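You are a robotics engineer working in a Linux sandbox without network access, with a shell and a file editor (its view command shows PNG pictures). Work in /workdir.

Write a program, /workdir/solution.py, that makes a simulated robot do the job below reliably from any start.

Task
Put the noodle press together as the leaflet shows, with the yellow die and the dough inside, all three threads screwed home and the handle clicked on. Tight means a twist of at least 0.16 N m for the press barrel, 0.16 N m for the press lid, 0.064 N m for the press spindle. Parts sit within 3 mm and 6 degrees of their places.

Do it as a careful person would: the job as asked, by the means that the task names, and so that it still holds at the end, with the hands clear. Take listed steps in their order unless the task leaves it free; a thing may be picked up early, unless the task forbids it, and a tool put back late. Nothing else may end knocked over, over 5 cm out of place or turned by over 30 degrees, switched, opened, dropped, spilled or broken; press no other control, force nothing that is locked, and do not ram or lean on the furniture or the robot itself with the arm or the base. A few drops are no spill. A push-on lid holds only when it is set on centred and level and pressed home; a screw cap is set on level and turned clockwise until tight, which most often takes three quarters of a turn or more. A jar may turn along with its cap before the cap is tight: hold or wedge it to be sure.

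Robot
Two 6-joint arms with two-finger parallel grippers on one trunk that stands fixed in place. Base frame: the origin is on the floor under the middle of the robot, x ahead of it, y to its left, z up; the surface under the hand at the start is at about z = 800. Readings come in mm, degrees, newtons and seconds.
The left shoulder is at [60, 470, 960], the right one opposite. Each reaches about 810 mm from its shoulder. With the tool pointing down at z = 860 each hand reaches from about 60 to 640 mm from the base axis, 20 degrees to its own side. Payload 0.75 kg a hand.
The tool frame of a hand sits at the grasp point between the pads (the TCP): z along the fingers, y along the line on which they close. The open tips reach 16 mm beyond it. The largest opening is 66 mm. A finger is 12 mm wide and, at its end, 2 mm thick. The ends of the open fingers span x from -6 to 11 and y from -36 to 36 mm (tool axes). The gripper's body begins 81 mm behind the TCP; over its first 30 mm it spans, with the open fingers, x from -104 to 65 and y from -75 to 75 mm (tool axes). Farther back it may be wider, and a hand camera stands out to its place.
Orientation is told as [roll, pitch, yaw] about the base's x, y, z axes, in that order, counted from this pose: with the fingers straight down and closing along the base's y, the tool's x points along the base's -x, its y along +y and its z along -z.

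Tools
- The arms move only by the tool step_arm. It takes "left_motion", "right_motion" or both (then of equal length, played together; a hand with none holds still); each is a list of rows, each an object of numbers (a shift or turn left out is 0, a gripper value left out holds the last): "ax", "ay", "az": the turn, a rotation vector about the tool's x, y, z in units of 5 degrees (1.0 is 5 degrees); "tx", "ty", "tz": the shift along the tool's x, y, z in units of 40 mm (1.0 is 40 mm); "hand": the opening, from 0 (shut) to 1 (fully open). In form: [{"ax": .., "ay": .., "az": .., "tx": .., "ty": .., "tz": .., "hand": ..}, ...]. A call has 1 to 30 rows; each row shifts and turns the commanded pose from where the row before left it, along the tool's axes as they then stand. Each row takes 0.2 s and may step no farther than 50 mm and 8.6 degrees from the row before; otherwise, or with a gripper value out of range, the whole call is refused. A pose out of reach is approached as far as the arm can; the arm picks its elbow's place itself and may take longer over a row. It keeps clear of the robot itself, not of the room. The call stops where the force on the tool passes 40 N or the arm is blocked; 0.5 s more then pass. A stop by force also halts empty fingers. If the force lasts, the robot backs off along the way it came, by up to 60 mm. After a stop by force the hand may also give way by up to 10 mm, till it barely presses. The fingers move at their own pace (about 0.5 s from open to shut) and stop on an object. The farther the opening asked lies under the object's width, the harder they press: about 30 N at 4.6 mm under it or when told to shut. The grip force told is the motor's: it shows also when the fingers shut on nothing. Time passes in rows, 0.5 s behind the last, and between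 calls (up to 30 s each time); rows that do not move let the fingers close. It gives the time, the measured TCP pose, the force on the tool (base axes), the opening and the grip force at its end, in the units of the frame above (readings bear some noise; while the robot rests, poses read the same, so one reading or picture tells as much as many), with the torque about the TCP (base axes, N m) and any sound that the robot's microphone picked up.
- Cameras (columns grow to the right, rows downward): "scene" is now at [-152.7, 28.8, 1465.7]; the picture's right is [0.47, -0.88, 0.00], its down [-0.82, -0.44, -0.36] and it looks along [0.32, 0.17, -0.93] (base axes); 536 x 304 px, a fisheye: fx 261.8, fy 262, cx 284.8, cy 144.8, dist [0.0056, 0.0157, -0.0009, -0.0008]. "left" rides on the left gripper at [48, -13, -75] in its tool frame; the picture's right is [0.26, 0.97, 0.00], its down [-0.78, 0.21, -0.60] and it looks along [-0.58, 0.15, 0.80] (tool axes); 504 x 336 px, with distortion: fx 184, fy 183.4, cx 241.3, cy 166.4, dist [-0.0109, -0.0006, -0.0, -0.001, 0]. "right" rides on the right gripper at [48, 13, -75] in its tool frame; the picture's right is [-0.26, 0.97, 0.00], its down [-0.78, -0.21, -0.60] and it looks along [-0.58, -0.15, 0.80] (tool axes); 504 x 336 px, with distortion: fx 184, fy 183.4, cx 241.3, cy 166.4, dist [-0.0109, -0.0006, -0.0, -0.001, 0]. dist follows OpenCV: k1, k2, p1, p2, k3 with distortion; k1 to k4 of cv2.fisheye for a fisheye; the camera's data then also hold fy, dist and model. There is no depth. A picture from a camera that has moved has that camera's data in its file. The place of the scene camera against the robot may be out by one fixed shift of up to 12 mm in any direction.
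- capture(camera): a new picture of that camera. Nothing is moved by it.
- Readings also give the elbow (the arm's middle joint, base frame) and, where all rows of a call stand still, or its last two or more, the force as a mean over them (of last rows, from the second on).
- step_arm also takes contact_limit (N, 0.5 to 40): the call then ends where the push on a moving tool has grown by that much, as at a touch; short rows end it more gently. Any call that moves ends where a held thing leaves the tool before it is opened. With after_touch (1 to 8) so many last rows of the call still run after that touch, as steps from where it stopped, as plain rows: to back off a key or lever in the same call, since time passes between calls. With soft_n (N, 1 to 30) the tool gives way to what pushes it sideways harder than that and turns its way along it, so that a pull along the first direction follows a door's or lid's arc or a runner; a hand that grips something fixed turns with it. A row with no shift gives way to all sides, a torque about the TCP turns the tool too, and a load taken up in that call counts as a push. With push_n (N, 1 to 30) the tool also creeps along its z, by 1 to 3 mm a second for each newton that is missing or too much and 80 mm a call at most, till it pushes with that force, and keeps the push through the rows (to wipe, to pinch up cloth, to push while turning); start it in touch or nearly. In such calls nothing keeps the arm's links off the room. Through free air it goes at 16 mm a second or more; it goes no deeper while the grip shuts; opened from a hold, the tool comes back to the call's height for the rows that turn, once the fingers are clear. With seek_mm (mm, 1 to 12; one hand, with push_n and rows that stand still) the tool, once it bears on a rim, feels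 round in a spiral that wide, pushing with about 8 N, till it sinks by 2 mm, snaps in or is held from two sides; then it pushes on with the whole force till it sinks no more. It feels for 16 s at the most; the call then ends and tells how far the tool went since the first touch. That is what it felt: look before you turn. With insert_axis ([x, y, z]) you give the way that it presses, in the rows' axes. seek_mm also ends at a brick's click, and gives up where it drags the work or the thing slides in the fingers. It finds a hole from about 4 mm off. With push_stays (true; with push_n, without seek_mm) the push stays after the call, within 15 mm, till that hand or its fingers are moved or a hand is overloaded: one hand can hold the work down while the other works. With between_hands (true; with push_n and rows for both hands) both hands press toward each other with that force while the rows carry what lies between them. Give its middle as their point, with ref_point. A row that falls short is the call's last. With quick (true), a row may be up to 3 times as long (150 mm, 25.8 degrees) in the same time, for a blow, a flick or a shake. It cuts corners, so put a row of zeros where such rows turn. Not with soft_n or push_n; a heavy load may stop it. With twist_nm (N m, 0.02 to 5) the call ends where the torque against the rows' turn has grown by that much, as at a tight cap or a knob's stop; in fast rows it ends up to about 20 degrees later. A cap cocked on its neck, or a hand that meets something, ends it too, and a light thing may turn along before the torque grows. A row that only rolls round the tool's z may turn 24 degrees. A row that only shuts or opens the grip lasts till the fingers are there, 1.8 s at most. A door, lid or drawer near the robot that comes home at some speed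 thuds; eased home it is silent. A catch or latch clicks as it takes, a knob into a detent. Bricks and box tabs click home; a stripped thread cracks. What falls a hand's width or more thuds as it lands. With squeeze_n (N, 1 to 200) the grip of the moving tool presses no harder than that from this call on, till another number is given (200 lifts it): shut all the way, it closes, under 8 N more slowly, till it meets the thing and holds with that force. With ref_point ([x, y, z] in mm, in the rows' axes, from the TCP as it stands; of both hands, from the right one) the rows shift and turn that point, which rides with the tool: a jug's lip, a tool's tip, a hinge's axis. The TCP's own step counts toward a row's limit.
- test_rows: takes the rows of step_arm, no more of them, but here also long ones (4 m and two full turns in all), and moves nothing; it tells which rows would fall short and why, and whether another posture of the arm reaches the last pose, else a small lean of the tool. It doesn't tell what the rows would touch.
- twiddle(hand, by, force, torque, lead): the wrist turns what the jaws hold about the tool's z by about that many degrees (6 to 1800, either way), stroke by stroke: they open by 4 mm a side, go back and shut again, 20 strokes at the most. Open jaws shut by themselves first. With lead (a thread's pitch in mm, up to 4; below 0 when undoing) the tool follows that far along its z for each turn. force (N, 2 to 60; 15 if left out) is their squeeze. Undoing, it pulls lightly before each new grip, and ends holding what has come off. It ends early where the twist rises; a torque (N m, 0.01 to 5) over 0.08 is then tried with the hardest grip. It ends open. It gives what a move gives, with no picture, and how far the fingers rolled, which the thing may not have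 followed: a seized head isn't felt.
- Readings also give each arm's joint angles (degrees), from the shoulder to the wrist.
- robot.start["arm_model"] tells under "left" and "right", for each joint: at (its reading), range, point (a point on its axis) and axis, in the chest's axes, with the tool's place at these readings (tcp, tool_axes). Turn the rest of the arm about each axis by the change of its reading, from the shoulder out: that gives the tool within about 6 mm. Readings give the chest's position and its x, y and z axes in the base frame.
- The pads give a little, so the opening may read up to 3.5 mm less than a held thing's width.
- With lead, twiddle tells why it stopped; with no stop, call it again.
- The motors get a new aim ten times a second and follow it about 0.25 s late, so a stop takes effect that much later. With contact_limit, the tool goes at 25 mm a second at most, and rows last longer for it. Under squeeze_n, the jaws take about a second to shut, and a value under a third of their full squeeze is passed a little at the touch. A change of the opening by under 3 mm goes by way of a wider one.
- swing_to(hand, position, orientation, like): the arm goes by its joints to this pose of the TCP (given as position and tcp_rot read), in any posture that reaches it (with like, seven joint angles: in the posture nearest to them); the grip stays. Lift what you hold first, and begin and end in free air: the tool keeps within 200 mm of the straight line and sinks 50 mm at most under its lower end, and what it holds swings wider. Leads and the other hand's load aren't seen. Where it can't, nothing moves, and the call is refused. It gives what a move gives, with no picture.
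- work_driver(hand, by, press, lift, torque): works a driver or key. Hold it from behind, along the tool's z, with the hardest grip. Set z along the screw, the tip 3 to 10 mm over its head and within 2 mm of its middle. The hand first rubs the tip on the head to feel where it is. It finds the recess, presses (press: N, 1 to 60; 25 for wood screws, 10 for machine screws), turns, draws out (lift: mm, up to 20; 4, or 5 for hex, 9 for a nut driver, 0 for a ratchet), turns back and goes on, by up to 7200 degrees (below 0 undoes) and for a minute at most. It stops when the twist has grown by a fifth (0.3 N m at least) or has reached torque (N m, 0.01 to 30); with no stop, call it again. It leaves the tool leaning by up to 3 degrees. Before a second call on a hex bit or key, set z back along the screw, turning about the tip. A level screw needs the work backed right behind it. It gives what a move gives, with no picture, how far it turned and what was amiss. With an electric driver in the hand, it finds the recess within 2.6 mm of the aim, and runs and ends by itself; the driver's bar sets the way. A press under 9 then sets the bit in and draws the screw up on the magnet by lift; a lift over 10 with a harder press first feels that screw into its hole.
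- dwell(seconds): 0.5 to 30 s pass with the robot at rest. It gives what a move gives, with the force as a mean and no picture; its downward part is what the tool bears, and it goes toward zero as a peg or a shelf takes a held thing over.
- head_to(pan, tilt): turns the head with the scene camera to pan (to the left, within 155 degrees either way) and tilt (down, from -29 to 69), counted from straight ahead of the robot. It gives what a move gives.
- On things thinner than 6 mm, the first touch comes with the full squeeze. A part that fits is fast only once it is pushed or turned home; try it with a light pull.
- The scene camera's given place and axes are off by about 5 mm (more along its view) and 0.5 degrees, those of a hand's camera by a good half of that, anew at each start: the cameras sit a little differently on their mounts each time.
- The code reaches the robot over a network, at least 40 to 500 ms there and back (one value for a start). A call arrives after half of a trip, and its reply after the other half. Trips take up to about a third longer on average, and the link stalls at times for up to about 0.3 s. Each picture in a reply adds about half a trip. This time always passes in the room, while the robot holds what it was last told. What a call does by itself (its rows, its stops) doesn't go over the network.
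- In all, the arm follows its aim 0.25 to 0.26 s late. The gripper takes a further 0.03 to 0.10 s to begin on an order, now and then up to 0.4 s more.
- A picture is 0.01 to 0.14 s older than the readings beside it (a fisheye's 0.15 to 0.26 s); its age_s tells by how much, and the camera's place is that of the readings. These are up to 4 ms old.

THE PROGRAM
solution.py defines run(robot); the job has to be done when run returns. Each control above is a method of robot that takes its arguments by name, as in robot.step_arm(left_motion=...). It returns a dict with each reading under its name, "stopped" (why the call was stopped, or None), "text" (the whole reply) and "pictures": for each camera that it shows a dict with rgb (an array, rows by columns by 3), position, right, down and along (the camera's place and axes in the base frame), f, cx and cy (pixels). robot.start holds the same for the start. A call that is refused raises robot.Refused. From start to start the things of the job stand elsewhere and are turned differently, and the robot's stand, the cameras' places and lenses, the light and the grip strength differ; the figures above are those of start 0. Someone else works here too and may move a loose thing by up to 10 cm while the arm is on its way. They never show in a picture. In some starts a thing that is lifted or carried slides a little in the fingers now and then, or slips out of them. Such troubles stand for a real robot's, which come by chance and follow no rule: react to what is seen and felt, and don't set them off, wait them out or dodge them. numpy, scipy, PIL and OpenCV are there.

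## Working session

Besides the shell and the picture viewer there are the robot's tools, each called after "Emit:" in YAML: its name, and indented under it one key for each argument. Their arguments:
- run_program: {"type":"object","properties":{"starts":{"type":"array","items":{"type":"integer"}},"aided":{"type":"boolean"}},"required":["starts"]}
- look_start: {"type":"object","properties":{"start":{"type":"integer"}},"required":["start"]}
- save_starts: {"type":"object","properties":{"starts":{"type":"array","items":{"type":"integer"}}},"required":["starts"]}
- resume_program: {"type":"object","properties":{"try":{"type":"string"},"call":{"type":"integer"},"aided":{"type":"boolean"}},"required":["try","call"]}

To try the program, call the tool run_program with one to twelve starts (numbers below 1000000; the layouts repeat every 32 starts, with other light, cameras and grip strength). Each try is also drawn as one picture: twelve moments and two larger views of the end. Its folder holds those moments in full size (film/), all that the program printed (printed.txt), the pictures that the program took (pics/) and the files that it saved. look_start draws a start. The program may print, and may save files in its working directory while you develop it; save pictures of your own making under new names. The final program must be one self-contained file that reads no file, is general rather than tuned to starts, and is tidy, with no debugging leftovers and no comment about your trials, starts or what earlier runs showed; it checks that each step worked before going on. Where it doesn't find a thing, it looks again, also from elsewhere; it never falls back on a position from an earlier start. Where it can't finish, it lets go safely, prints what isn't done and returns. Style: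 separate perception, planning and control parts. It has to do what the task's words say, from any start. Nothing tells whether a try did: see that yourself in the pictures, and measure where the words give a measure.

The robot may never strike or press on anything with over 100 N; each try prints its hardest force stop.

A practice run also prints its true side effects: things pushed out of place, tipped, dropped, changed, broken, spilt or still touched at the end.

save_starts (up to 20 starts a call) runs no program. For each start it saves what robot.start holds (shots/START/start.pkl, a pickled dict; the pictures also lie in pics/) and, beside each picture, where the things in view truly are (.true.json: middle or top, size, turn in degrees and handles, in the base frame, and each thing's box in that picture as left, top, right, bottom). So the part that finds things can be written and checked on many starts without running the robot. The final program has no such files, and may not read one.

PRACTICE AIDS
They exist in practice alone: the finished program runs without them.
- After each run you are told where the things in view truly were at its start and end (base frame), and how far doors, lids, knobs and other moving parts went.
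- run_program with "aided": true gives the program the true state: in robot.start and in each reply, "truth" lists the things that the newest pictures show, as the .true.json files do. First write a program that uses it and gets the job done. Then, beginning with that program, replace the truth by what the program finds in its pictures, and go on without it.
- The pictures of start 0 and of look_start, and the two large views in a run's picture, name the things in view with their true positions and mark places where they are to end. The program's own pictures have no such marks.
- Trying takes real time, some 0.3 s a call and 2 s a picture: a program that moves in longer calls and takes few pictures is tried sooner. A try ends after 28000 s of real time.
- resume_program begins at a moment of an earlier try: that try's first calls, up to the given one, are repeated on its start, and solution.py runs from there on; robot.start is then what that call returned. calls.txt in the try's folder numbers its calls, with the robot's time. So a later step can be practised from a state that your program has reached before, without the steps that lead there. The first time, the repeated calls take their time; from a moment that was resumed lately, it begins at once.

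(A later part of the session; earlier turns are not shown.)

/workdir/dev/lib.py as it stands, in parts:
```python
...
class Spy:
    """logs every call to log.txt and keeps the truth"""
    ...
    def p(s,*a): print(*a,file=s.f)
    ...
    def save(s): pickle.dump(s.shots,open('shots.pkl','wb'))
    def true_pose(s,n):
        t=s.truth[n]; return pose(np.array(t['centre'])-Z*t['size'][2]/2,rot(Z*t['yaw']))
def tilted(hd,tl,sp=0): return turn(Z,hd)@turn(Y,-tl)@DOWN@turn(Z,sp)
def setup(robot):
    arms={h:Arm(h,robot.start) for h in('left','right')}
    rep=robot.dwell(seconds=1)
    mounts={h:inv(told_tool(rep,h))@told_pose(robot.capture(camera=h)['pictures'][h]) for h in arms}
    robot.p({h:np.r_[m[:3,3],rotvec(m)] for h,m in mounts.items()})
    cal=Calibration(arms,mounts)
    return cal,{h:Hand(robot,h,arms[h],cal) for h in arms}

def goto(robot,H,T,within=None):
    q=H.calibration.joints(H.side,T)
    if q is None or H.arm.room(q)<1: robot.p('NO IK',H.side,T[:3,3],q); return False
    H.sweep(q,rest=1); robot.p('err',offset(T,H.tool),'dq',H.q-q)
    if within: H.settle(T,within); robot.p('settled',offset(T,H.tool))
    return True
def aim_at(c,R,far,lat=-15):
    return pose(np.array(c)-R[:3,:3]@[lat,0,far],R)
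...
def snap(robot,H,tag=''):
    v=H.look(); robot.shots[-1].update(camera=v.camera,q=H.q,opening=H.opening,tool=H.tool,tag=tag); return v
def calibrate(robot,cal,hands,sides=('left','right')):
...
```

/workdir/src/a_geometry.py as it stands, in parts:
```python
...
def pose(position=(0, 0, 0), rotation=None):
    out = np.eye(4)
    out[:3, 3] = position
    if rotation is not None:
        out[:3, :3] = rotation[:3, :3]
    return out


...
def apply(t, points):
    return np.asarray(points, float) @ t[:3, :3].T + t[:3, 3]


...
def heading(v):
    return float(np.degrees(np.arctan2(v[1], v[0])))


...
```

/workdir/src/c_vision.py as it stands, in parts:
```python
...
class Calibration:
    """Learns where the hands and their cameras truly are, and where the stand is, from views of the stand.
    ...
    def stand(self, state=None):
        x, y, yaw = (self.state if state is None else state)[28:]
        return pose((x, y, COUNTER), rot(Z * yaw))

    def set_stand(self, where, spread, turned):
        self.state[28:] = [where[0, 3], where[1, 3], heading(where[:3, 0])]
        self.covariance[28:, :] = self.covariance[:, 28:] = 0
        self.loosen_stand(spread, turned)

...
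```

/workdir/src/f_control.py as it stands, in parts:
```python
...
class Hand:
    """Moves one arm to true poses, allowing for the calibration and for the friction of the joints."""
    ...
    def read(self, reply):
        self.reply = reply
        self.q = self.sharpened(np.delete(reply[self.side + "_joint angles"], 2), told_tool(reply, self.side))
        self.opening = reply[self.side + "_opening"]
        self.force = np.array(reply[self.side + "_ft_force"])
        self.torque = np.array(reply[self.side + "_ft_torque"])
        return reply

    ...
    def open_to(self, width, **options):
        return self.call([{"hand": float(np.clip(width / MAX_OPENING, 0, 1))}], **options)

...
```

```bash
cd /workdir; cat dev/tab.txt | cut -c1-260; cat solution.py; cat shots/13/pics/*scene*.true.json | head -c 3000; ls shots/13 shots/13/pics
```

```text
## noodle press stand
0 [346, 167, 841] [170.0, 144.0, 82.0] -85.0 0 [800.0, 882.0]
1 [455, 198, 841] [170.0, 144.0, 82.0] -88.0 0 [800.0, 882.0]
2 [385, 121, 841] [170.0, 144.0, 82.0] -93.0 0 [800.0, 882.0]
3 [343, 161, 841] [170.0, 144.0, 82.0] -99.0 0 [800.0, 882.0]
4 [435, 70, 841] [170.0, 144.0, 82.0] -90.0 0 [800.0, 882.0]
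5 [463, 154, 841] [170.0, 144.0, 82.0] 85.0 0 [800.0, 882.0]
6 [407, 185, 841] [170.0, 144.0, 82.0] -77.0 0 [800.0, 882.0]
7 [400, 102, 841] [170.0, 144.0, 82.0] -104.0 0 [800.0, 882.0]
8 [339, 65, 841] [170.0, 144.0, 82.0] 5.0 0 [800.0, 882.0]
9 [335, 120, 841] [170.0, 144.0, 82.0] -90.0 0 [800.0, 882.0]
10 [354, 114, 841] [170.0, 144.0, 82.0] 6.0 0 [800.0, 882.0]
11 [301, 62, 841] [170.0, 144.0, 82.0] 98.0 0 [800.0, 882.0]
12 [463, 94, 841] [170.0, 144.0, 82.0] 92.0 0 [800.0, 882.0]
13 [343, 189, 841] [170.0, 144.0, 82.0] 6.0 0 [800.0, 882.0]
14 [486, 59, 841] [170.0, 144.0, 82.0] -96.0 0 [800.0, 882.0]
15 [368, 117, 841] [170.0, 144.0, 82.0] -86.0 0 [800.0, 882.0]
16 [361, 156, 841] [170.0, 144.0, 82.0] -82.0 0 [800.0, 882.0]
17 [358, 49, 841] [170.0, 144.0, 82.0] 0.0 0 [800.0, 882.0]
18 [335, 70, 841] [170.0, 144.0, 82.0] -90.0 0 [800.0, 882.0]
19 [433, 69, 841] [170.0, 144.0, 82.0] 22.0 0 [800.0, 882.0]
20 [428, 70, 841] [170.0, 144.0, 82.0] -91.0 0 [800.0, 882.0]
21 [312, 109, 841] [170.0, 144.0, 82.0] -83.0 0 [800.0, 882.0]
22 [340, 56, 841] [170.0, 144.0, 82.0] -91.0 0 [800.0, 882.0]
23 [421, 56, 841] [170.0, 144.0, 82.0] -8.0 0 [800.0, 882.0]
24 [435, 120, 841] [170.0, 144.0, 82.0] -90.0 0 [800.0, 882.0]
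25 [479, 63, 841] [170.0, 144.0, 82.0] -93.0 0 [800.0, 882.0]
26 [335, 120, 841] [170.0, 144.0, 82.0] -90.0 0 [800.0, 882.0]
27 [318, 169, 841] [170.0, 144.0, 82.0] -46.0 0 [800.0, 882.0]
28 [382, 68, 841] [170.0, 144.0, 82.0] 0.0 0 [800.0, 882.0]
29 [434, 107, 841] [170.0, 144.0, 82.0] -90.0 0 [800.0, 882.0]
30 [468, 54, 841] [170.0, 144.0, 82.0] 16.0 0 [800.0, 882.0]
31 [353, 93, 841] [170.0, 144.0, 82.0] -177.0 0 [800.0, 882.0]
## yellow noodle die
0 [230, 424, 818] [44.0, 44.0, 16.0] -53.0 0 [810.0, 826.0]
1 [460, 578, 808] [44.0, 44.0, 16.0] -80.0 0 [800.0, 816.0]
2 [544, 110, 808] [44.0, 44.0, 16.0] -94.0 0 [800.0, 816.0]
3 [233, 456, 818] [44.0, 44.0, 16.0] 126.0 0 [810.0, 826.0]
4 [470, 435, 818] [44.0, 44.0, 16.0] -12.0 0 [810.0, 826.0]
5 [549, 509, 818] [44.0, 44.0, 16.0] -79.0 0 [810.0, 826.0]
6 [462, 538, 818] [44.0, 44.0, 16.0] 148.0 0 [810.0, 826.0]
7 [370, 536, 808] [44.0, 44.0, 16.0] -168.0 0 [800.0, 816.0]
8 [350, 256, 818] [44.0, 44.0, 16.0] -48.0 0 [810.0, 826.0]
9 [216, 126, 808] [44.0, 44.0, 16.0] 136.0 0 [800.0, 816.0]
10 [376, 432, 818] [44.0, 44.0, 16.0] -60.0 0 [810.0, 826.0]
11 [350, 219, 818] [44.0, 44.0, 16.0] 177.0 0 [810.0, 826.0]
12 [340, 63, 808] [44.0, 44.0, 16.0] 94.0 0 [800.0, 816.0]
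13 [213, 371, 813] [44.0, 44.0, 16.0] 96.0 23 [796.0, 829.0]
14 [364, 283, 810] [44.0, 44.0, 16.0] 178.0 8 [799.0, 821.0]
15 [360, 373, 818] [44.0, 44.0, 16.0] 0.0 0 [810.0, 826.0]
16 [218, 306, 813] [44.0, 44.0, 16.0] -88.0 25 [796.0, 830.0]
17 [321, 498, 808] [44.0, 44.0, 16.0] -138.0 0 [800.0, 816.0]
18 [348, 337, 818] [44.0, 44.0, 16.0] -100.0 0 [810.0, 826.0]
19 [429, 230, 818] [44.0, 44.0, 16.0] 14.0 0 [810.0, 826.0]
20 [608, 99, 808] [44.0, 44.0, 16.0] 169.0 0 [800.0, 816.0]
21 [387, 409, 818] [44.0, 44.0, 16.0] -68.0 0 [810.0, 826.0]
22 [395, 197, 813] [44.0, 44.0, 16.0] 10.0 26 [795.0, 832.0]
23 [433, 202, 808] [44.0, 44.0, 16.0] -171.0 0 [800.0, 816.0]
24 [326, 119, 808] [44.0, 44.0, 16.0] -82.0 0 [800.0, 816.0]
25 [363, 265, 814] [44.0, 44.0, 16.0] 87.0 29 [796.0, 832.0]
26 [237, 358, 818] [44.0, 44.0, 16.0] 151.0 0 [810.0, 826.0]
27 [318, 413, 818] [44.0, 44.0, 16.0] -137.0 0 [810.0, 826.0]
28 [376, 197, 814] [44.0, 44.0, 16.0] 68.0 30 [794.0, 834.0]
29 [488, 235, 814] [44.0, 44.0, 16.0] -109.0 29 [794.0, 834.0]
30 [366, 186, 808] [44.0, 44.0, 16.0] 177.0 0 [800.0, 816.0]
31 [310, 415, 818] [44.0, 44.0, 16.0] -36.0 0 [810.0, 826.0]
## dough log
0 [345, 279, 821] [41.0, 41.0, 50.0] 4.0 90 [792.0, 849.0]
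1 [322, 280, 825] [41.0, 41.0, 50.0] 102.0 0 [800.0, 850.0]
2 [285, 359, 835] [41.0, 41.0, 50.0] -129.0 0 [810.0, 860.0]
3 [372, 347, 835] [41.0, 41.0, 50.0] -60.0 0 [810.0, 860.0]
4 [421, 329, 835] [41.0, 41.0, 50.0] 97.0 0 [810.0, 860.0]
5 [437, 401, 835] [41.0, 41.0, 50.0] 174.0 0 [810.0, 860.0]
6 [488, 376, 835] [41.0, 41.0, 50.0] 27.0 0 [810.0, 860.0]
7 [384, 355, 835] [41.0, 41.0, 50.0] -165.0 0 [810.0, 860.0]
8 [354, 327, 835] [41.0, 41.0, 50.0] -76.0 0 [810.0, 860.0]
9 [210, 257, 825] [41.0, 41.0, 50.0] -31.0 0 [800.0, 850.0]
10 [348, 547, 820] [41.0, 41.0, 50.0] -7.0 90 [796.0, 844.0]
11 [454, 180, 825] [41.0, 41.0, 50.0] 15.0 1 [800.0, 851.0]
12 [494, 294, 835] [41.0, 41.0, 50.0] -70.0 0 [810.0, 860.0]
13 [345, 385, 835] [41.0, 41.0, 50.0] 81.0 0 [810.0, 860.0]
14 [518, 487, 825] [41.0, 41.0, 50.0] -19.0 0 [800.0, 850.0]
15 [441, 399, 835] [41.0, 41.0, 50.0] 81.0 0 [810.0, 860.0]
16 [384, 273, 829] [41.0, 41.0, 50.0] 171.0 51 [794.0, 863.0]
17 [259, 327, 835] [41.0, 41.0, 50.0] 126.0 0 [810.0, 860.0]
18 [350, 427, 835] [41.0, 41.0, 50.0] -90.0 0 [810.0, 860.0]
19 [497, 329, 835] [41.0, 41.0, 50.0] -178.0 0 [810.0, 860.0]
20 [471, 216, 835] [41.0, 41.0, 50.0] -173.0 0 [810.0, 860.0]
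21 [382, 547, 820] [41.0, 41.0, 50.0] -176.0 90 [792.0, 849.0]
22 [391, 291, 835] [41.0, 41.0, 50.0] -174.0 0 [810.0, 860.0]
23 [482, 403, 835] [41.0, 41.0, 50.0] 110.0 0 [810.0, 860.0]
24 [479, 389, 835] [41.0, 41.0, 50.0] -114.0 0 [810.0, 860.0]
25 [483, 231, 835] [41.0, 41.0, 50.0] -80.0 0 [810.0, 860.0]
26 [216, 146, 825] [41.0, 41.0, 50.0] -152.0 0 [800.0, 850.0]
27 [402, 337, 835] [41.0, 41.0, 50.0] 15.0 0 [810.0, 860.0]
28 [380, 296, 835] [41.0, 41.0, 50.0] 165.0 0 [810.0, 860.0]
29 [343, 370, 835] [41.0, 41.0, 50.0] -170.0 0 [810.0, 860.0]
30 [532, 234, 835] [41.0, 41.0, 50.0] 7.0 0 [810.0, 860.0]
31 [495, 122, 825] [41.0, 41.0, 50.0] 171.0 1 [800.0, 851.0]
## press piston
0 [508, 213, 812] [44.0, 44.0, 24.0] 88.0 0 [800.0, 824.0]
1 [335, 137, 812] [44.0, 44.0, 24.0] -154.0 0 [800.0, 824.0]
2 [268, 128, 812] [44.0, 44.0, 24.0] 99.0 0 [800.0, 824.0]
3 [216, 225, 812] [44.0, 44.0, 24.0] -168.0 0 [800.0, 824.0]
4 [595, 97, 812] [44.0, 44.0, 24.0] -45.0 0 [800.0, 824.0]
5 [668, 221, 812] [44.0, 44.0, 24.0] 166.0 0 [800.0, 824.0]
6 [545, 173, 812] [44.0, 44.0, 24.0] -88.0 1 [800.0, 825.0]
7 [496, 239, 819] [44.0, 44.0, 24.0] 78.0 23 [797.0, 840.0]
8 [327, 431, 822] [44.0, 44.0, 24.0] -95.0 0 [810.0, 834.0]
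9 [374, 436, 822] [44.0, 44.0, 24.0] -164.0 0 [810.0, 834.0]
10 [218, 104, 812] [44.0, 44.0, 24.0] 166.0 0 [800.0, 824.0]
11 [208, 269, 820] [44.0, 44.0, 24.0] -91.0 26 [799.0, 841.0]
12 [451, 452, 819] [44.0, 44.0, 24.0] -83.0 21 [799.0, 838.0]
13 [330, 569, 817] [44.0, 44.0, 24.0] -12.0 17 [798.0, 837.0]
14 [624, 157, 812] [44.0, 44.0, 24.0] -129.0 0 [800.0, 824.0]
15 [522, 110, 812] [44.0, 44.0, 24.0] 52.0 0 [800.0, 824.0]
16 [338, 412, 822] [44.0, 44.0, 24.0] -79.0 0 [810.0, 834.0]
17 [325, 191, 818] [44.0, 44.0, 24.0] 61.0 18 [797.0, 838.0]
18 [347, 236, 822] [44.0, 44.0, 24.0] 67.0 0 [810.0, 834.0]
19 [481, 439, 818] [44.0, 44.0, 24.0] 166.0 21 [798.0, 839.0]
20 [386, 462, 812] [44.0, 44.0, 24.0] 175.0 0 [800.0, 824.0]
21 [214, 267, 817] [44.0, 44.0, 24.0] -129.0 16 [797.0, 837.0]
22 [503, 59, 812] [44.0, 44.0, 24.0] 137.0 1 [800.0, 825.0]
23 [458, 339, 822] [44.0, 44.0, 24.0] 93.0 0 [810.0, 834.0]
24 [590, 66, 812] [44.0, 44.0, 24.0] 79.0 0 [800.0, 824.0]
25 [399, 342, 822] [44.0, 44.0, 24.0] -162.0 0 [810.0, 834.0]
26 [473, 98, 812] [44.0, 44.0, 24.0] 111.0 0 [800.0, 824.0]
27 [214, 372, 818] [44.0, 44.0, 24.0] 173.0 18 [799.0, 836.0]
28 [252, 293, 817] [44.0, 44.0, 24.0] 46.0 17 [796.0, 837.0]
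29 [491, 438, 822] [44.0, 44.0, 24.0] 79.0 0 [810.0, 834.0]
30 [501, 415, 822] [44.0, 44.0, 24.0] -159.0 0 [810.0, 834.0]
31 [360, 220, 812] [44.0, 44.0, 24.0] -15.0 0 [800.0, 824.0]
## press barrel
0 [520, -5, 826] [52.0, 52.0, 100.0] 91.0 90 [795.0, 857.0]
1 [586, -12, 850] [52.0, 52.0, 100.0] 34.0 0 [800.0, 900.0]
2 [540, -8, 850] [52.0, 52.0, 100.0] 170.0 0 [800.0, 900.0]
3 [406, -36, 860] [52.0, 52.0, 100.0] -33.0 0 [810.0, 910.0]
4 [435, -44, 858] [52.0, 52.0, 100.0] 0.0 12 [804.0, 912.0]
5 [548, -11, 860] [52.0, 52.0, 100.0] 118.0 0 [810.0, 910.0]
6 [494, 28, 860] [52.0, 52.0, 100.0] -176.0 0 [810.0, 910.0]
7 [441, -105, 860] [52.0, 52.0, 100.0] -22.0 0 [810.0, 910.0]
8 [365, -76, 860] [52.0, 52.0, 100.0] 136.0 0 [810.0, 910.0]
9 [380, -312, 825] [52.0, 52.0, 100.0] -172.0 90 [795.0, 856.0]
10 [371, -284, 850] [52.0, 52.0, 100.0] 115.0 0 [800.0, 900.0]
11 [423, -119, 860] [52.0, 52.0, 100.0] -113.0 0 [810.0, 910.0]
12 [499, -358, 850] [52.0, 52.0, 100.0] 160.0 0 [800.0, 900.0]
13 [243, -44, 860] [52.0, 52.0, 100.0] 65.0 0 [810.0, 910.0]
14 [515, -351, 850] [52.0, 52.0, 100.0] 129.0 0 [800.0, 900.0]
15 [374, -215, 860] [52.0, 52.0, 100.0] -84.0 0 [810.0, 910.0]
16 [360, -160, 860] [52.0, 52.0, 100.0] 131.0 0 [810.0, 910.0]
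17 [570, -7, 850] [52.0, 52.0, 100.0] 25.0 0 [800.0, 900.0]
18 [309, -366, 826] [52.0, 52.0, 100.0] 177.0 90 [794.0, 858.0]
19 [519, -138, 860] [52.0, 52.0, 100.0] -48.0 0 [810.0, 910.0]
20 [441, -330, 850] [52.0, 52.0, 100.0] 99.0 0 [800.0, 900.0]
21 [490, 84, 850] [52.0, 52.0, 100.0] -169.0 0 [800.0, 900.0]
22 [374, -114, 860] [52.0, 52.0, 100.0] -156.0 0 [810.0, 910.0]
23 [565, -13, 850] [52.0, 52.0, 100.0] -96.0 0 [800.0, 900.0]
24 [413, -207, 860] [52.0, 52.0, 100.0] 137.0 0 [810.0, 910.0]
25 [475, -368, 850] [52.0, 52.0, 100.0] 135.0 0 [800.0, 900.0]
26 [508, 223, 850] [52.0, 52.0, 100.0] -166.0 0 [800.0, 900.0]
27 [360, -28, 860] [52.0, 52.0, 100.0] -37.0 0 [810.0, 910.0]
28 [326, -151, 860] [52.0, 52.0, 100.0] 90.0 0 [810.0, 910.0]
29 [539, -311, 826] [52.0, 52.0, 100.0] -165.0 90 [799.0, 853.0]
30 [386, -187, 860] [52.0, 52.0, 100.0] 161.0 0 [810.0, 910.0]
31 [372, -37, 860] [52.0, 52.0, 100.0] 168.0 0 [810.0, 910.0]
## press lid
0 [230, 20, 824] [60.0, 60.0, 31.0] -58.0 18 [796.0, 851.0]
1 [445, -212, 821] [60.0, 60.0, 31.0] 68.0 12 [798.0, 844.0]
2 [426, -257, 822] [60.0, 60.0, 31.0] -168.0 13 [799.0, 845.0]
3 [297, -210, 825] [60.0, 60.0, 31.0] 40.0 0 [810.0, 841.0]
4 [444, -151, 825] [60.0, 60.0, 31.0] 107.0 0 [810.0, 841.0]
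5 [550, -152, 825] [60.0, 60.0, 31.0] 96.0 0 [810.0, 841.0]
6 [567, -233, 815] [60.0, 60.0, 31.0] -117.0 0 [800.0, 831.0]
7 [366, -211, 825] [60.0, 60.0, 31.0] -38.0 0 [810.0, 841.0]
8 [487, -131, 816] [60.0, 60.0, 31.0] -10.0 0 [800.0, 831.0]
9 [405, -160, 825] [60.0, 60.0, 31.0] 171.0 0 [810.0, 841.0]
10 [439, -31, 821] [60.0, 60.0, 31.0] -101.0 11 [799.0, 843.0]
11 [402, -311, 822] [60.0, 60.0, 31.0] -24.0 14 [798.0, 847.0]
12 [389, -153, 825] [60.0, 60.0, 31.0] 1.0 0 [810.0, 841.0]
13 [501, 100, 816] [60.0, 60.0, 31.0] 18.0 0 [800.0, 831.0]
14 [396, -133, 824] [60.0, 60.0, 31.0] 111.0 19 [797.0, 851.0]
15 [499, -75, 816] [60.0, 60.0, 31.0] 76.0 1 [800.0, 832.0]
16 [270, -135, 825] [60.0, 60.0, 31.0] -28.0 0 [810.0, 841.0]
17 [361, -132, 825] [60.0, 60.0, 31.0] -65.0 0 [810.0, 841.0]
18 [343, -85, 825] [60.0, 60.0, 31.0] 127.0 0 [810.0, 841.0]
19 [440, -344, 815] [60.0, 60.0, 31.0] -99.0 0 [800.0, 831.0]
20 [390, -66, 825] [60.0, 60.0, 31.0] -77.0 0 [810.0, 841.0]
21 [382, -61, 825] [60.0, 60.0, 31.0] 108.0 0 [810.0, 841.0]
22 [389, -209, 825] [60.0, 60.0, 31.0] 53.0 0 [810.0, 841.0]
23 [502, -219, 825] [60.0, 60.0, 31.0] 154.0 0 [810.0, 841.0]
24 [467, -111, 825] [60.0, 60.0, 31.0] -136.0 0 [810.0, 841.0]
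25 [554, -205, 825] [60.0, 60.0, 31.0] -127.0 0 [810.0, 841.0]
26 [263, -49, 823] [60.0, 60.0, 31.0] -136.0 15 [799.0, 847.0]
27 [413, -115, 825] [60.0, 60.0, 31.0] 85.0 0 [810.0, 841.0]
28 [445, -283, 821] [60.0, 60.0, 31.0] 17.0 11 [799.0, 843.0]
29 [409, -250, 823] [60.0, 60.0, 31.0] -99.0 16 [799.0, 847.0]
30 [655, -303, 815] [60.0, 60.0, 31.0] 104.0 0 [800.0, 831.0]
31 [486, -135, 822] [60.0, 60.0, 31.0] 93.0 14 [800.0, 844.0]
## press spindle
0 [232, 177, 846] [26.0, 26.0, 92.0] -171.0 0 [800.0, 892.0]
1 [387, 67, 846] [26.0, 26.0, 92.0] -150.0 0 [800.0, 892.0]
2 [257, -65, 846] [26.0, 26.0, 92.0] 24.0 0 [800.0, 892.0]
3 [498, 187, 846] [26.0, 26.0, 92.0] -5.0 0 [800.0, 892.0]
4 [326, 24, 846] [26.0, 26.0, 92.0] -40.0 0 [800.0, 892.0]
5 [463, -129, 856] [26.0, 26.0, 92.0] -152.0 0 [810.0, 902.0]
6 [609, -41, 846] [26.0, 26.0, 92.0] -93.0 0 [800.0, 892.0]
7 [541, 180, 846] [26.0, 26.0, 92.0] 7.0 0 [800.0, 892.0]
8 [417, -218, 856] [26.0, 26.0, 92.0] -127.0 0 [810.0, 902.0]
9 [448, 47, 846] [26.0, 26.0, 92.0] -133.0 0 [800.0, 892.0]
10 [366, -89, 856] [26.0, 26.0, 92.0] -155.0 0 [810.0, 902.0]
11 [363, -204, 856] [26.0, 26.0, 92.0] 144.0 0 [810.0, 902.0]
12 [487, -154, 856] [26.0, 26.0, 92.0] -170.0 0 [810.0, 902.0]
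13 [239, 74, 846] [26.0, 26.0, 92.0] -150.0 0 [800.0, 892.0]
14 [496, -129, 856] [26.0, 26.0, 92.0] 47.0 0 [810.0, 902.0]
15 [494, -164, 846] [26.0, 26.0, 92.0] -143.0 0 [800.0, 892.0]
16 [232, 123, 846] [26.0, 26.0, 92.0] -146.0 0 [800.0, 892.0]
17 [350, -260, 856] [26.0, 26.0, 92.0] -98.0 0 [810.0, 902.0]
18 [227, -95, 856] [26.0, 26.0, 92.0] -48.0 0 [810.0, 902.0]
19 [360, -67, 856] [26.0, 26.0, 92.0] -79.0 0 [810.0, 902.0]
20 [320, 47, 846] [26.0, 26.0, 92.0] -3.0 0 [800.0, 892.0]
21 [216, -193, 846] [26.0, 26.0, 92.0] 143.0 0 [800.0, 892.0]
22 [539, 19, 811] [26.0, 26.0, 92.0] 163.0 84 [787.0, 834.0]
23 [487, -74, 856] [26.0, 26.0, 92.0] -73.0 0 [810.0, 902.0]
24 [489, 240, 846] [26.0, 26.0, 92.0] -96.0 0 [800.0, 892.0]
25 [365, -13, 846] [26.0, 26.0, 92.0] -3.0 0 [800.0, 892.0]
26 [566, 121, 811] [26.0, 26.0, 92.0] -23.0 83 [790.0, 832.0]
27 [221, -122, 846] [26.0, 26.0, 92.0] 135.0 0 [800.0, 892.0]
28 [278, -327, 846] [26.0, 26.0, 92.0] -37.0 0 [800.0, 892.0]
29 [318, 172, 846] [26.0, 26.0, 92.0] 124.0 0 [800.0, 892.0]
30 [457, -166, 856] [26.0, 26.0, 92.0] 92.0 0 [810.0, 902.0]
31 [257, -184, 846] [26.0, 26.0, 92.0] 28.0 0 [800.0, 892.0]
## press handle
0 [256, -151, 826] [113.0, 24.0, 32.0] 32.0 0 [810.0, 842.0]
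1 [311, -148, 816] [113.0, 24.0, 32.0] 100.0 0 [800.0, 832.0]
2 [312, -224, 826] [113.0, 24.0, 32.0] 72.0 0 [810.0, 842.0]
3 [215, 37, 816] [113.0, 24.0, 32.0] 104.0 0 [800.0, 832.0]
4 [565, -329, 816] [113.0, 24.0, 32.0] 88.0 0 [800.0, 832.0]
5 [386, -80, 826] [113.0, 24.0, 32.0] -64.0 0 [810.0, 842.0]
6 [352, -164, 826] [113.0, 24.0, 32.0] -73.0 0 [810.0, 842.0]
7 [533, 52, 816] [113.0, 24.0, 32.0] -94.0 0 [800.0, 832.0]
8 [260, -246, 826] [113.0, 24.0, 32.0] -104.0 0 [810.0, 842.0]
9 [252, -273, 812] [113.0, 24.0, 32.0] -21.0 90 [796.0, 828.0]
10 [251, -210, 826] [113.0, 24.0, 32.0] 137.0 0 [810.0, 842.0]
11 [267, -296, 826] [113.0, 24.0, 32.0] -165.0 0 [810.0, 842.0]
12 [500, -40, 816] [113.0, 24.0, 32.0] 173.0 0 [800.0, 832.0]
13 [273, -184, 826] [113.0, 24.0, 32.0] 52.0 0 [810.0, 842.0]
14 [389, -336, 816] [113.0, 24.0, 32.0] 71.0 0 [800.0, 832.0]
15 [293, -165, 826] [113.0, 24.0, 32.0] -79.0 0 [810.0, 842.0]
16 [466, -212, 816] [113.0, 24.0, 32.0] 80.0 0 [800.0, 832.0]
17 [307, -349, 816] [113.0, 24.0, 32.0] -19.0 0 [800.0, 832.0]
18 [433, -216, 816] [113.0, 24.0, 32.0] 104.0 0 [800.0, 832.0]
19 [418, -176, 826] [113.0, 24.0, 32.0] -126.0 0 [810.0, 842.0]
20 [351, -192, 826] [113.0, 24.0, 32.0] -155.0 0 [810.0, 842.0]
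21 [360, -292, 816] [113.0, 24.0, 32.0] 152.0 0 [800.0, 832.0]
22 [276, -261, 826] [113.0, 24.0, 32.0] 51.0 0 [810.0, 842.0]
23 [431, -270, 826] [113.0, 24.0, 32.0] 94.0 0 [810.0, 842.0]
24 [309, -195, 816] [113.0, 24.0, 32.0] -95.0 0 [800.0, 832.0]
25 [381, -220, 826] [113.0, 24.0, 32.0] -98.0 0 [810.0, 842.0]
26 [252, -205, 826] [113.0, 24.0, 32.0] -96.0 0 [810.0, 842.0]
27 [329, -148, 826] [113.0, 24.0, 32.0] -67.0 0 [810.0, 842.0]
28 [440, -172, 826] [113.0, 24.0, 32.0] 20.0 0 [810.0, 842.0]
29 [354, -112, 826] [113.0, 24.0, 32.0] 68.0 0 [810.0, 842.0]
30 [528, -307, 816] [113.0, 24.0, 32.0] -74.0 0 [800.0, 832.0]
31 [335, -142, 826] [113.0, 24.0, 32.0] -57.0 0 [810.0, 842.0]
## noodle press leaflet
0 [533, 526, 933] [420.0, 193.0, 265.0] -92.0 0 [800.0, 1065.0]
3 [540, 535, 933] [420.0, 193.0, 265.0] -90.0 0 [800.0, 1065.0]
4 [640, 435, 933] [420.0, 193.0, 265.0] -90.0 0 [800.0, 1065.0]
7 [640, 485, 933] [420.0, 193.0, 265.0] -90.0 0 [800.0, 1065.0]
8 [531, 426, 933] [420.0, 193.0, 265.0] -88.0 0 [800.0, 1065.0]
10 [540, 485, 933] [420.0, 193.0, 265.0] -90.0 0 [800.0, 1065.0]
11 [540, 435, 933] [420.0, 193.0, 265.0] -90.0 0 [800.0, 1065.0]
13 [540, 535, 933] [420.0, 193.0, 265.0] -90.0 0 [800.0, 1065.0]
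16 [540, 535, 933] [420.0, 193.0, 265.0] -90.0 0 [800.0, 1065.0]
17 [526, 454, 933] [420.0, 193.0, 265.0] -91.0 0 [800.0, 1065.0]
18 [519, 429, 933] [420.0, 193.0, 265.0] -89.0 0 [800.0, 1065.0]
21 [540, 485, 933] [420.0, 193.0, 265.0] -90.0 0 [800.0, 1065.0]
22 [590, 435, 933] [420.0, 193.0, 265.0] -90.0 0 [800.0, 1065.0]
26 [533, 503, 933] [420.0, 193.0, 265.0] -90.0 0 [800.0, 1065.0]
27 [540, 535, 933] [420.0, 193.0, 265.0] -90.0 0 [800.0, 1065.0]
28 [590, 435, 933] [420.0, 193.0, 265.0] -90.0 0 [800.0, 1065.0]
## blue noodle die
0 [269, 348, 818] [44.0, 44.0, 16.0] -88.0 0 [810.0, 826.0]
1 [380, 340, 818] [44.0, 44.0, 16.0] -90.0 0 [810.0, 826.0]
2 [330, 290, 818] [44.0, 44.0, 16.0] -90.0 0 [810.0, 826.0]
3 [266, 382, 818] [44.0, 44.0, 16.0] -88.0 0 [810.0, 826.0]
4 [362, 266, 818] [44.0, 44.0, 16.0] -97.0 0 [810.0, 826.0]
5 [426, 327, 818] [44.0, 44.0, 16.0] -91.0 0 [810.0, 826.0]
6 [383, 362, 818] [44.0, 44.0, 16.0] -88.0 0 [810.0, 826.0]
7 [380, 283, 818] [44.0, 44.0, 16.0] -87.0 0 [810.0, 826.0]
8 [262, 251, 818] [44.0, 44.0, 16.0] -91.0 0 [810.0, 826.0]
9 [284, 280, 818] [44.0, 44.0, 16.0] -86.0 0 [810.0, 826.0]
10 [267, 304, 818] [44.0, 44.0, 16.0] -91.0 0 [810.0, 826.0]
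11 [265, 254, 818] [44.0, 44.0, 16.0] -90.0 0 [810.0, 826.0]
12 [373, 243, 818] [44.0, 44.0, 16.0] -85.0 0 [810.0, 826.0]
13 [277, 360, 818] [44.0, 44.0, 16.0] -87.0 0 [810.0, 826.0]
14 [430, 240, 818] [44.0, 44.0, 16.0] -90.0 0 [810.0, 826.0]
15 [330, 289, 818] [44.0, 44.0, 16.0] -86.0 0 [810.0, 826.0]
16 [280, 340, 818] [44.0, 44.0, 16.0] -90.0 0 [810.0, 826.0]
17 [261, 250, 818] [44.0, 44.0, 16.0] -93.0 0 [810.0, 826.0]
18 [263, 271, 818] [44.0, 44.0, 16.0] -90.0 0 [810.0, 826.0]
19 [366, 248, 818] [44.0, 44.0, 16.0] -96.0 0 [810.0, 826.0]
20 [374, 239, 818] [44.0, 44.0, 16.0] -89.0 0 [810.0, 826.0]
21 [281, 302, 818] [44.0, 44.0, 16.0] -86.0 0 [810.0, 826.0]
22 [331, 249, 818] [44.0, 44.0, 16.0] -90.0 0 [810.0, 826.0]
23 [357, 285, 818] [44.0, 44.0, 16.0] -90.0 0 [810.0, 826.0]
24 [378, 305, 818] [44.0, 44.0, 16.0] -88.0 0 [810.0, 826.0]
25 [423, 268, 818] [44.0, 44.0, 16.0] -91.0 0 [810.0, 826.0]
26 [280, 290, 818] [44.0, 44.0, 16.0] -90.0 0 [810.0, 826.0]
27 [280, 340, 818] [44.0, 44.0, 16.0] -90.0 0 [810.0, 826.0]
28 [317, 253, 818] [44.0, 44.0, 16.0] -96.0 0 [810.0, 826.0]
29 [383, 287, 818] [44.0, 44.0, 16.0] -92.0 0 [810.0, 826.0]
30 [430, 272, 818] [44.0, 44.0, 16.0] -91.0 0 [810.0, 826.0]
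31 [330, 337, 818] [44.0, 44.0, 16.0] -90.0 0 [810.0, 826.0]
## white draining board
0 [311, 424, 805] [230.0, 190.0, 10.0] -88.0 0 [800.0, 810.0]
1 [425, -75, 820] [230.0, 190.0, 40.0] -90.0 0 [800.0, 840.0]
1 [425, 415, 805] [230.0, 190.0, 10.0] -90.0 0 [800.0, 810.0]
2 [375, -125, 820] [230.0, 190.0, 40.0] -90.0 0 [800.0, 840.0]
2 [375, 365, 805] [230.0, 190.0, 10.0] -90.0 0 [800.0, 810.0]
3 [308, 459, 805] [230.0, 190.0, 10.0] -88.0 0 [800.0, 810.0]
4 [417, 334, 805] [230.0, 190.0, 10.0] -97.0 0 [800.0, 810.0]
4 [425, -175, 820] [230.0, 190.0, 40.0] -90.0 0 [800.0, 840.0]
5 [473, 401, 805] [230.0, 190.0, 10.0] -91.0 0 [800.0, 810.0]
6 [425, -75, 820] [230.0, 190.0, 40.0] -90.0 0 [800.0, 840.0]
6 [425, 439, 805] [230.0, 190.0, 10.0] -88.0 0 [800.0, 810.0]
7 [421, 360, 805] [230.0, 190.0, 10.0] -87.0 0 [800.0, 810.0]
7 [426, -167, 820] [230.0, 190.0, 40.0] -101.0 0 [800.0, 840.0]
8 [309, 325, 805] [230.0, 190.0, 10.0] -91.0 0 [800.0, 810.0]
8 [325, -175, 820] [230.0, 190.0, 40.0] -90.0 0 [800.0, 840.0]
9 [324, 358, 805] [230.0, 190.0, 10.0] -86.0 0 [800.0, 810.0]
9 [329, -137, 820] [230.0, 190.0, 40.0] -88.0 0 [800.0, 840.0]
10 [313, 378, 805] [230.0, 190.0, 10.0] -91.0 0 [800.0, 810.0]
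10 [318, -121, 820] [230.0, 190.0, 40.0] -91.0 0 [800.0, 840.0]
11 [310, 330, 805] [230.0, 190.0, 10.0] -90.0 0 [800.0, 810.0]
11 [343, -183, 820] [230.0, 190.0, 40.0] -90.0 0 [800.0, 840.0]
12 [411, 322, 805] [230.0, 190.0, 10.0] -85.0 0 [800.0, 810.0]
12 [425, -175, 820] [230.0, 190.0, 40.0] -90.0 0 [800.0, 840.0]
13 [319, 437, 805] [230.0, 190.0, 10.0] -87.0 0 [800.0, 810.0]
14 [475, 315, 805] [230.0, 190.0, 10.0] -90.0 0 [800.0, 810.0]
14 [497, -170, 820] [230.0, 190.0, 40.0] -91.0 0 [800.0, 840.0]
15 [360, -121, 820] [230.0, 190.0, 40.0] -91.0 0 [800.0, 840.0]
15 [369, 367, 805] [230.0, 190.0, 10.0] -86.0 0 [800.0, 810.0]
16 [321, -84, 820] [230.0, 190.0, 40.0] -90.0 0 [800.0, 840.0]
16 [325, 415, 805] [230.0, 190.0, 10.0] -90.0 0 [800.0, 810.0]
17 [310, 323, 805] [230.0, 190.0, 10.0] -93.0 0 [800.0, 810.0]
17 [317, -170, 820] [230.0, 190.0, 40.0] -91.0 0 [800.0, 840.0]
18 [308, 346, 805] [230.0, 190.0, 10.0] -90.0 0 [800.0, 810.0]
18 [309, -181, 820] [230.0, 190.0, 40.0] -92.0 0 [800.0, 840.0]
19 [418, 319, 805] [230.0, 190.0, 10.0] -96.0 0 [800.0, 810.0]
19 [425, -175, 820] [230.0, 190.0, 40.0] -90.0 0 [800.0, 840.0]
20 [418, 315, 805] [230.0, 190.0, 10.0] -89.0 0 [800.0, 810.0]
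20 [425, -175, 820] [230.0, 190.0, 40.0] -90.0 0 [800.0, 840.0]
21 [322, 380, 805] [230.0, 190.0, 10.0] -86.0 0 [800.0, 810.0]
21 [335, -123, 820] [230.0, 190.0, 40.0] -91.0 0 [800.0, 840.0]
22 [363, -190, 820] [230.0, 190.0, 40.0] -89.0 0 [800.0, 840.0]
22 [376, 324, 805] [230.0, 190.0, 10.0] -90.0 0 [800.0, 810.0]
23 [403, 360, 805] [230.0, 190.0, 10.0] -90.0 0 [800.0, 810.0]
23 [425, -175, 820] [230.0, 190.0, 40.0] -90.0 0 [800.0, 840.0]
24 [420, 381, 805] [230.0, 190.0, 10.0] -88.0 0 [800.0, 810.0]
24 [445, -110, 820] [230.0, 190.0, 40.0] -89.0 0 [800.0, 840.0]
25 [469, 342, 805] [230.0, 190.0, 10.0] -91.0 0 [800.0, 810.0]
25 [475, -175, 820] [230.0, 190.0, 40.0] -90.0 0 [800.0, 840.0]
26 [325, 365, 805] [230.0, 190.0, 10.0] -90.0 0 [800.0, 810.0]
26 [341, -159, 820] [230.0, 190.0, 40.0] -97.0 0 [800.0, 840.0]
27 [325, -75, 820] [230.0, 190.0, 40.0] -90.0 0 [800.0, 840.0]
27 [325, 415, 805] [230.0, 190.0, 10.0] -90.0 0 [800.0, 810.0]
28 [353, -155, 820] [230.0, 190.0, 40.0] -90.0 0 [800.0, 840.0]
28 [370, 323, 805] [230.0, 190.0, 10.0] -96.0 0 [800.0, 810.0]
29 [429, 361, 805] [230.0, 190.0, 10.0] -92.0 0 [800.0, 810.0]
29 [436, -125, 820] [230.0, 190.0, 40.0] -94.0 0 [800.0, 840.0]
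30 [475, -175, 820] [230.0, 190.0, 40.0] -90.0 0 [800.0, 840.0]
30 [476, 347, 805] [230.0, 190.0, 10.0] -91.0 0 [800.0, 810.0]
31 [375, -125, 820] [230.0, 190.0, 40.0] -90.0 0 [800.0, 840.0]
31 [375, 412, 805] [230.0, 190.0, 10.0] -90.0 0 [800.0, 810.0]
## green noodle die
0 [263, 497, 818] [44.0, 44.0, 16.0] -88.0 0 [810.0, 826.0]
1 [380, 490, 818] [44.0, 44.0, 16.0] -90.0 0 [810.0, 826.0]
2 [330, 440, 818] [44.0, 44.0, 16.0] -90.0 0 [810.0, 826.0]
3 [260, 532, 818] [44.0, 44.0, 16.0] -88.0 0 [810.0, 826.0]
4 [382, 415, 818] [44.0, 44.0, 16.0] -97.0 0 [810.0, 826.0]
5 [430, 477, 818] [44.0, 44.0, 16.0] -91.0 0 [810.0, 826.0]
6 [377, 512, 818] [44.0, 44.0, 16.0] -88.0 0 [810.0, 826.0]
7 [372, 433, 818] [44.0, 44.0, 16.0] -87.0 0 [810.0, 826.0]
8 [266, 401, 818] [44.0, 44.0, 16.0] -91.0 0 [810.0, 826.0]
9 [274, 429, 818] [44.0, 44.0, 16.0] -86.0 0 [810.0, 826.0]
10 [269, 454, 818] [44.0, 44.0, 16.0] -91.0 0 [810.0, 826.0]
11 [265, 404, 818] [44.0, 44.0, 16.0] -90.0 0 [810.0, 826.0]
12 [360, 393, 818] [44.0, 44.0, 16.0] -85.0 0 [810.0, 826.0]
13 [270, 510, 818] [44.0, 44.0, 16.0] -87.0 0 [810.0, 826.0]
14 [430, 390, 818] [44.0, 44.0, 16.0] -90.0 0 [810.0, 826.0]
15 [319, 439, 818] [44.0, 44.0, 16.0] -86.0 0 [810.0, 826.0]
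16 [280, 490, 818] [44.0, 44.0, 16.0] -90.0 0 [810.0, 826.0]
17 [269, 400, 818] [44.0, 44.0, 16.0] -93.0 0 [810.0, 826.0]
18 [263, 421, 818] [44.0, 44.0, 16.0] -90.0 0 [810.0, 826.0]
19 [381, 398, 818] [44.0, 44.0, 16.0] -96.0 0 [810.0, 826.0]
20 [371, 389, 818] [44.0, 44.0, 16.0] -89.0 0 [810.0, 826.0]
21 [272, 452, 818] [44.0, 44.0, 16.0] -86.0 0 [810.0, 826.0]
22 [331, 399, 818] [44.0, 44.0, 16.0] -90.0 0 [810.0, 826.0]
23 [358, 435, 818] [44.0, 44.0, 16.0] -90.0 0 [810.0, 826.0]
24 [373, 455, 818] [44.0, 44.0, 16.0] -88.0 0 [810.0, 826.0]
25 [426, 418, 818] [44.0, 44.0, 16.0] -91.0 0 [810.0, 826.0]
26 [280, 440, 818] [44.0, 44.0, 16.0] -90.0 0 [810.0, 826.0]
27 [280, 490, 818] [44.0, 44.0, 16.0] -90.0 0 [810.0, 826.0]
28 [334, 402, 818] [44.0, 44.0, 16.0] -96.0 0 [810.0, 826.0]
29 [386, 437, 818] [44.0, 44.0, 16.0] -92.0 0 [810.0, 826.0]
30 [432, 422, 818] [44.0, 44.0, 16.0] -91.0 0 [810.0, 826.0]
31 [331, 487, 818] [44.0, 44.0, 16.0] -90.0 0 [810.0, 826.0]
# carton flap 3
# full tissue pack 3
# kettle lid 5
# kettle switch 9
# large folded baking paper sheet 24
# unwrapped baking paper roll 3
# food bag carton 1
# kitchen scale tare button 1
import sys; sys.path.insert(0,'/workdir/dev')
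from lib import *
def run(robot):
    robot=Spy(robot)
    try: main(robot)
    finally: robot.save()
def main(robot):
    cal,hands=setup(robot); L,R=hands['left'],hands['right']; A=L.arm
    cal.state[:28]=[-1.06,-1.59,0.04,4.7,-1.81,-1.5,0.09,0.29,1.12,2.79,1.7,0.42,0.05,0.05,-0.19,-0.03,-0.77,-0.46,0.63,-2.72,0.03,0.18,-0.05,0.18,1.28,-0.05,-0.21,-0.2]
    goto(robot,L,pose([280,350,1080],DOWN))
    goto(robot,R,pose([430,-200,1100],tilted(40,70,0)))
    goto(robot,R,pose([450,20,1100],tilted(90,90,0)))
    goto(robot,L,pose([335,-20,1125],tilted(-20,60,0)))
    for sp in (0,90,-90):
        goto(robot,R,pose([450,20,1100],tilted(90,90,sp))); R.read(robot.dwell(seconds=.5)); snap(robot,L,'gripper'); robot.shots[-1]['other']=R.tool
    goto(robot,R,pose([450,20,1100],tilted(90,90,0)))
    R.open_to(0); R.read(robot.dwell(seconds=.5)); snap(robot,L,'gripper'); robot.shots[-1]['other']=R.tool
{"time_s": 0.0, "things": [{"name": "noodle press stand", "centre": [343.0, 189.0, 841.0], "size": [170.0, 144.0, 82.0], "yaw": 6.0, "tilt": 0, "foot_top_z": [800.0, 882.0], "box": [300, 205, 360, 270]}, {"name": "yellow noodle die", "centre": [213.0, 371.0, 813.0], "size": [44.0, 44.0, 16.0], "yaw": 96.0, "tilt": 23, "foot_top_z": [796.0, 829.0], "box": [254, 233, 269, 248]}, {"name": "dough log", "centre": [345.0, 385.0, 835.0], "size": [41.0, 41.0, 50.0], "yaw": 81.0, "tilt": 0, "foot_top_z": [810.0, 860.0], "box": [275, 200, 287, 217]}, {"name": "press piston", "centre": [330.0, 569.0, 817.0], "size": [44.0, 44.0, 24.0], "yaw": -12.0, "tilt": 17, "foot_top_z": [798.0, 837.0], "box": [232, 188, 245, 199]}, {"name": "press barrel", "centre": [243.0, -44.0, 860.0], "size": [52.0, 52.0, 100.0], "yaw": 65.0, "tilt": 0, "foot_top_z": [810.0, 910.0], "box": [376, 270, 409, 305]}, {"name":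 "press lid", "centre": [501.0, 100.0, 816.0], "size": [60.0, 60.0, 31.0], "yaw": 18.0, "tilt": 0, "foot_top_z": [800.0, 831.0], "box": [364, 209, 383, 226]}, {"name": "press spindle", "centre": [239.0, 74.0, 846.0], "size": [26.0, 26.0, 92.0], "yaw": -150.0, "tilt": 0, "foot_top_z": [800.0, 892.0], "box": [347, 265, 360, 282]}, {"name": "press handle", "centre": [273.0, -184.0, 826.0], "size": [113.0, 24.0, 32.0], "yaw": 52.0, "tilt": 0, "foot_top_z": [810.0, 842.0], "box": [415, 278, 456, 324]}, {"name": "blue noodle die", "centre": [277.0, 360.0, 818.0], "size": [44.0, 44.0, 16.0], "yaw": -87.0, "tilt": 0, "foot_top_z": [810.0, 826.0], "box": [269, 222, 282, 233]}, {"name": "carton flap", "centre": [702.0, -490.0, 824.0], "handles": [[702.0, -491.0, 806.0]], "moves": "turns", "axis": [-0.55, 0.83, 0.0], "pivot": [702.0, -490.0, 853.0], "now": 0.0, "shut_open": [0.0, 170.0], "box": [509, 225, 526, 236]}, {"name": "white draining board", "centre": [319.0, 437.0, 805.0], "size": [230.0, 190.0, 10.0], "yaw": -87.0, "tilt": 0, "foot_top_z": [800.0, 810.0], "box": [223, 183, 306, 247]}, {"name": "full tissue pack", "centre": [661.0, -296.0, 836.0], "corners": [[745.0, -367.0, 802.0], [704.0, -195.0, 802.0], [577.0, -225.0, 870.0], [618.0, -397.0, 802.0]], "top_z": 872.0, "box": [449, 192, 510, 253]}, {"name": "green noodle die", "centre": [270.0, 510.0, 818.0], "size": [44.0, 44.0, 16.0], "yaw": -87.0, "tilt": 0, "foot_top_z": [810.0, 826.0], "box": [233, 203, 246, 215]}, {"name": "noodle press leaflet", "centre": [540.0, 535.0, 933.0], "size": [420.0, 193.0, 265.0], "yaw": -90.0, "tilt": 0, "foot_top_z": [800.0, 1065.0], "box": [226, 100, 336, 203]}, {"name": "food bag carton", "centre": [780.0, -439.0, 826.0], "size": [184.0, 64.0, 53.0], "yaw": -147.0, "tilt": 0, "foot_top_z":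 [800.0, 853.0], "box": [484, 190, 530, 241]}]}shots/13:
pics
start.pkl

shots/13/pics:
000_left.json
000_left.png
000_left.true.json
000_right.json
000_right.png
000_right.true.json
000_scene.json
000_scene.png
000_scene.true.json
```

Emit:
look_start:
  start: 13

```text
t: 0.0
left_position: [290.0, 302.4, 1155.0]
left_tcp_rot: [0.5, 0.5, 0.0]
left_ft_force: [-0.4, -0.1, -0.2]
left_ft_torque: [0.04, 0.02, -0.04]
left_opening: 66.1
left_finger_force: 0.1
left_joint angles: [36.1, -11.1, 0.0, 83.8, 0.0, 108.0, 36.1]
left_elbow: [61.1, 469.8, 1266.3]
right_position: [395.8, -469.1, 1035.6]
right_tcp_rot: [0.1, 0.7, -0.1]
right_ft_force: [-0.2, -1.3, -0.1]
right_ft_torque: [-0.02, 0.01, 0.01]
right_opening: 66.1
right_finger_force: 0.0
right_joint angles: [0.1, -3.8, 0.0, 99.2, 0.1, 85.4, 0.1]
right_elbow: [99.1, -469.9, 1263.1]
chest position: [-0.0, -0.2, 959.9]
chest axes: [[1.0, 0.0, 0.0], [0.0, 1.0, 0.0], [0.0, 0.0, 1.0]]
head pan, tilt: [34.2, 35.4]
pictures: runs/010_start13/pics/000_scene.png, runs/010_start13/pics/000_right.png, runs/010_start13/pics/000_left.png
```

View /workdir/runs/010_start13/pics/000_scene.png

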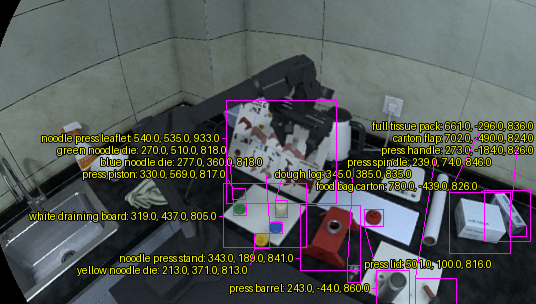

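View /workdir/runs/010_start13/pics/000_left.png

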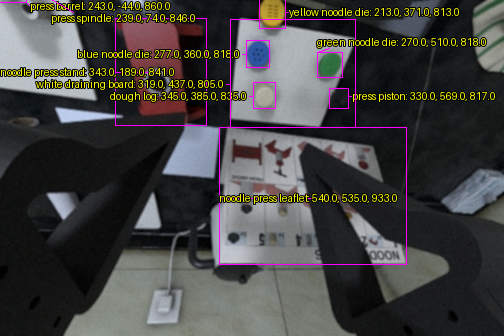

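```bash
cd /workdir; mkdir -p dev/ck; cat >> dev/lib.py <<'EOF'

def checkpoint(robot,name,cal,hands,**extra):
    rep=robot.dwell(seconds=.5)
    for H in hands.values(): H.read(rep)
    d=dict(n=robot.n,run=os.path.basename(os.getcwd()),state=cal.state,cov=cal.covariance,mounts=cal.mounts,arms={h:H.arm.__dict__ for h,H in hands.items()},wound={h:H.wound for h,H in hands.items()},truth=robot.truth,extra=extra)
    pickle.dump(d,open(f'/workdir/dev/ck/{name}.pkl','wb')); print('checkpoint',name,d['run'],robot.n); robot.p('CHECKPOINT',name,robot.n)
def restore(robot,name):
    d=pickle.load(open(f'/workdir/dev/ck/{name}.pkl','rb')); arms={}
    for h,a in d['arms'].items(): arms[h]=Arm.__new__(Arm); arms[h].__dict__.update(a)
    cal=Calibration(arms,d['mounts']); cal.state=d['state']; cal.covariance=d['cov']
    hands={h:Hand(robot,h,arms[h],cal) for h in arms}
    for h in hands: hands[h].wound=d['wound'][h]
    robot.n=d['n']; robot.truth={**d['truth'],**robot.truth}
    return cal,hands,d['extra']
def runner(main):
    def run(robot):
        robot=Spy(robot)
        try: main(robot)
        finally: robot.save()
    return run
def tr(robot,*names):
    for n in names:
        t=robot.truth[n]; robot.p('TRUTH',n,t['centre'],'yaw',t['yaw'],'tilt',t['tilt'],t['foot_top_z'])
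EOF
cat > solution.py <<'EOF'
import sys; sys.path.insert(0,'/workdir/dev')
from lib import *
@runner
def run(robot):
    cal,hands=setup(robot); L,R=hands['left'],hands['right']
    cal.set_stand(robot.true_pose('stand'),.5,.5)
    calibrate(robot,cal,hands)
    c=apply(cal.stand(),[0,0,120])
    goto(robot,R,aim_at(c,tilted(heading(c-R.arm.shoulder),70,0),150)); snap(robot,R)
    # finger silhouettes above the white board
    goto(robot,L,pose([300,440,900],tilted(0,0,0)))
    for o in (66,50,35,20,0):
        L.open_to(o); L.read(robot.dwell(seconds=.5)); snap(robot,L,'fingers')
    L.open_to(66)
    d=np.array(robot.truth['die']['centre'])
    for sp in (0,90,180-10):
        goto(robot,L,aim_at(d,tilted(0,0,sp),70,-5)); snap(robot,L,'die')
    tr(robot,'die','stand')
    checkpoint(robot,'a13',cal,hands)
EOF
```

```text
(no output)
```

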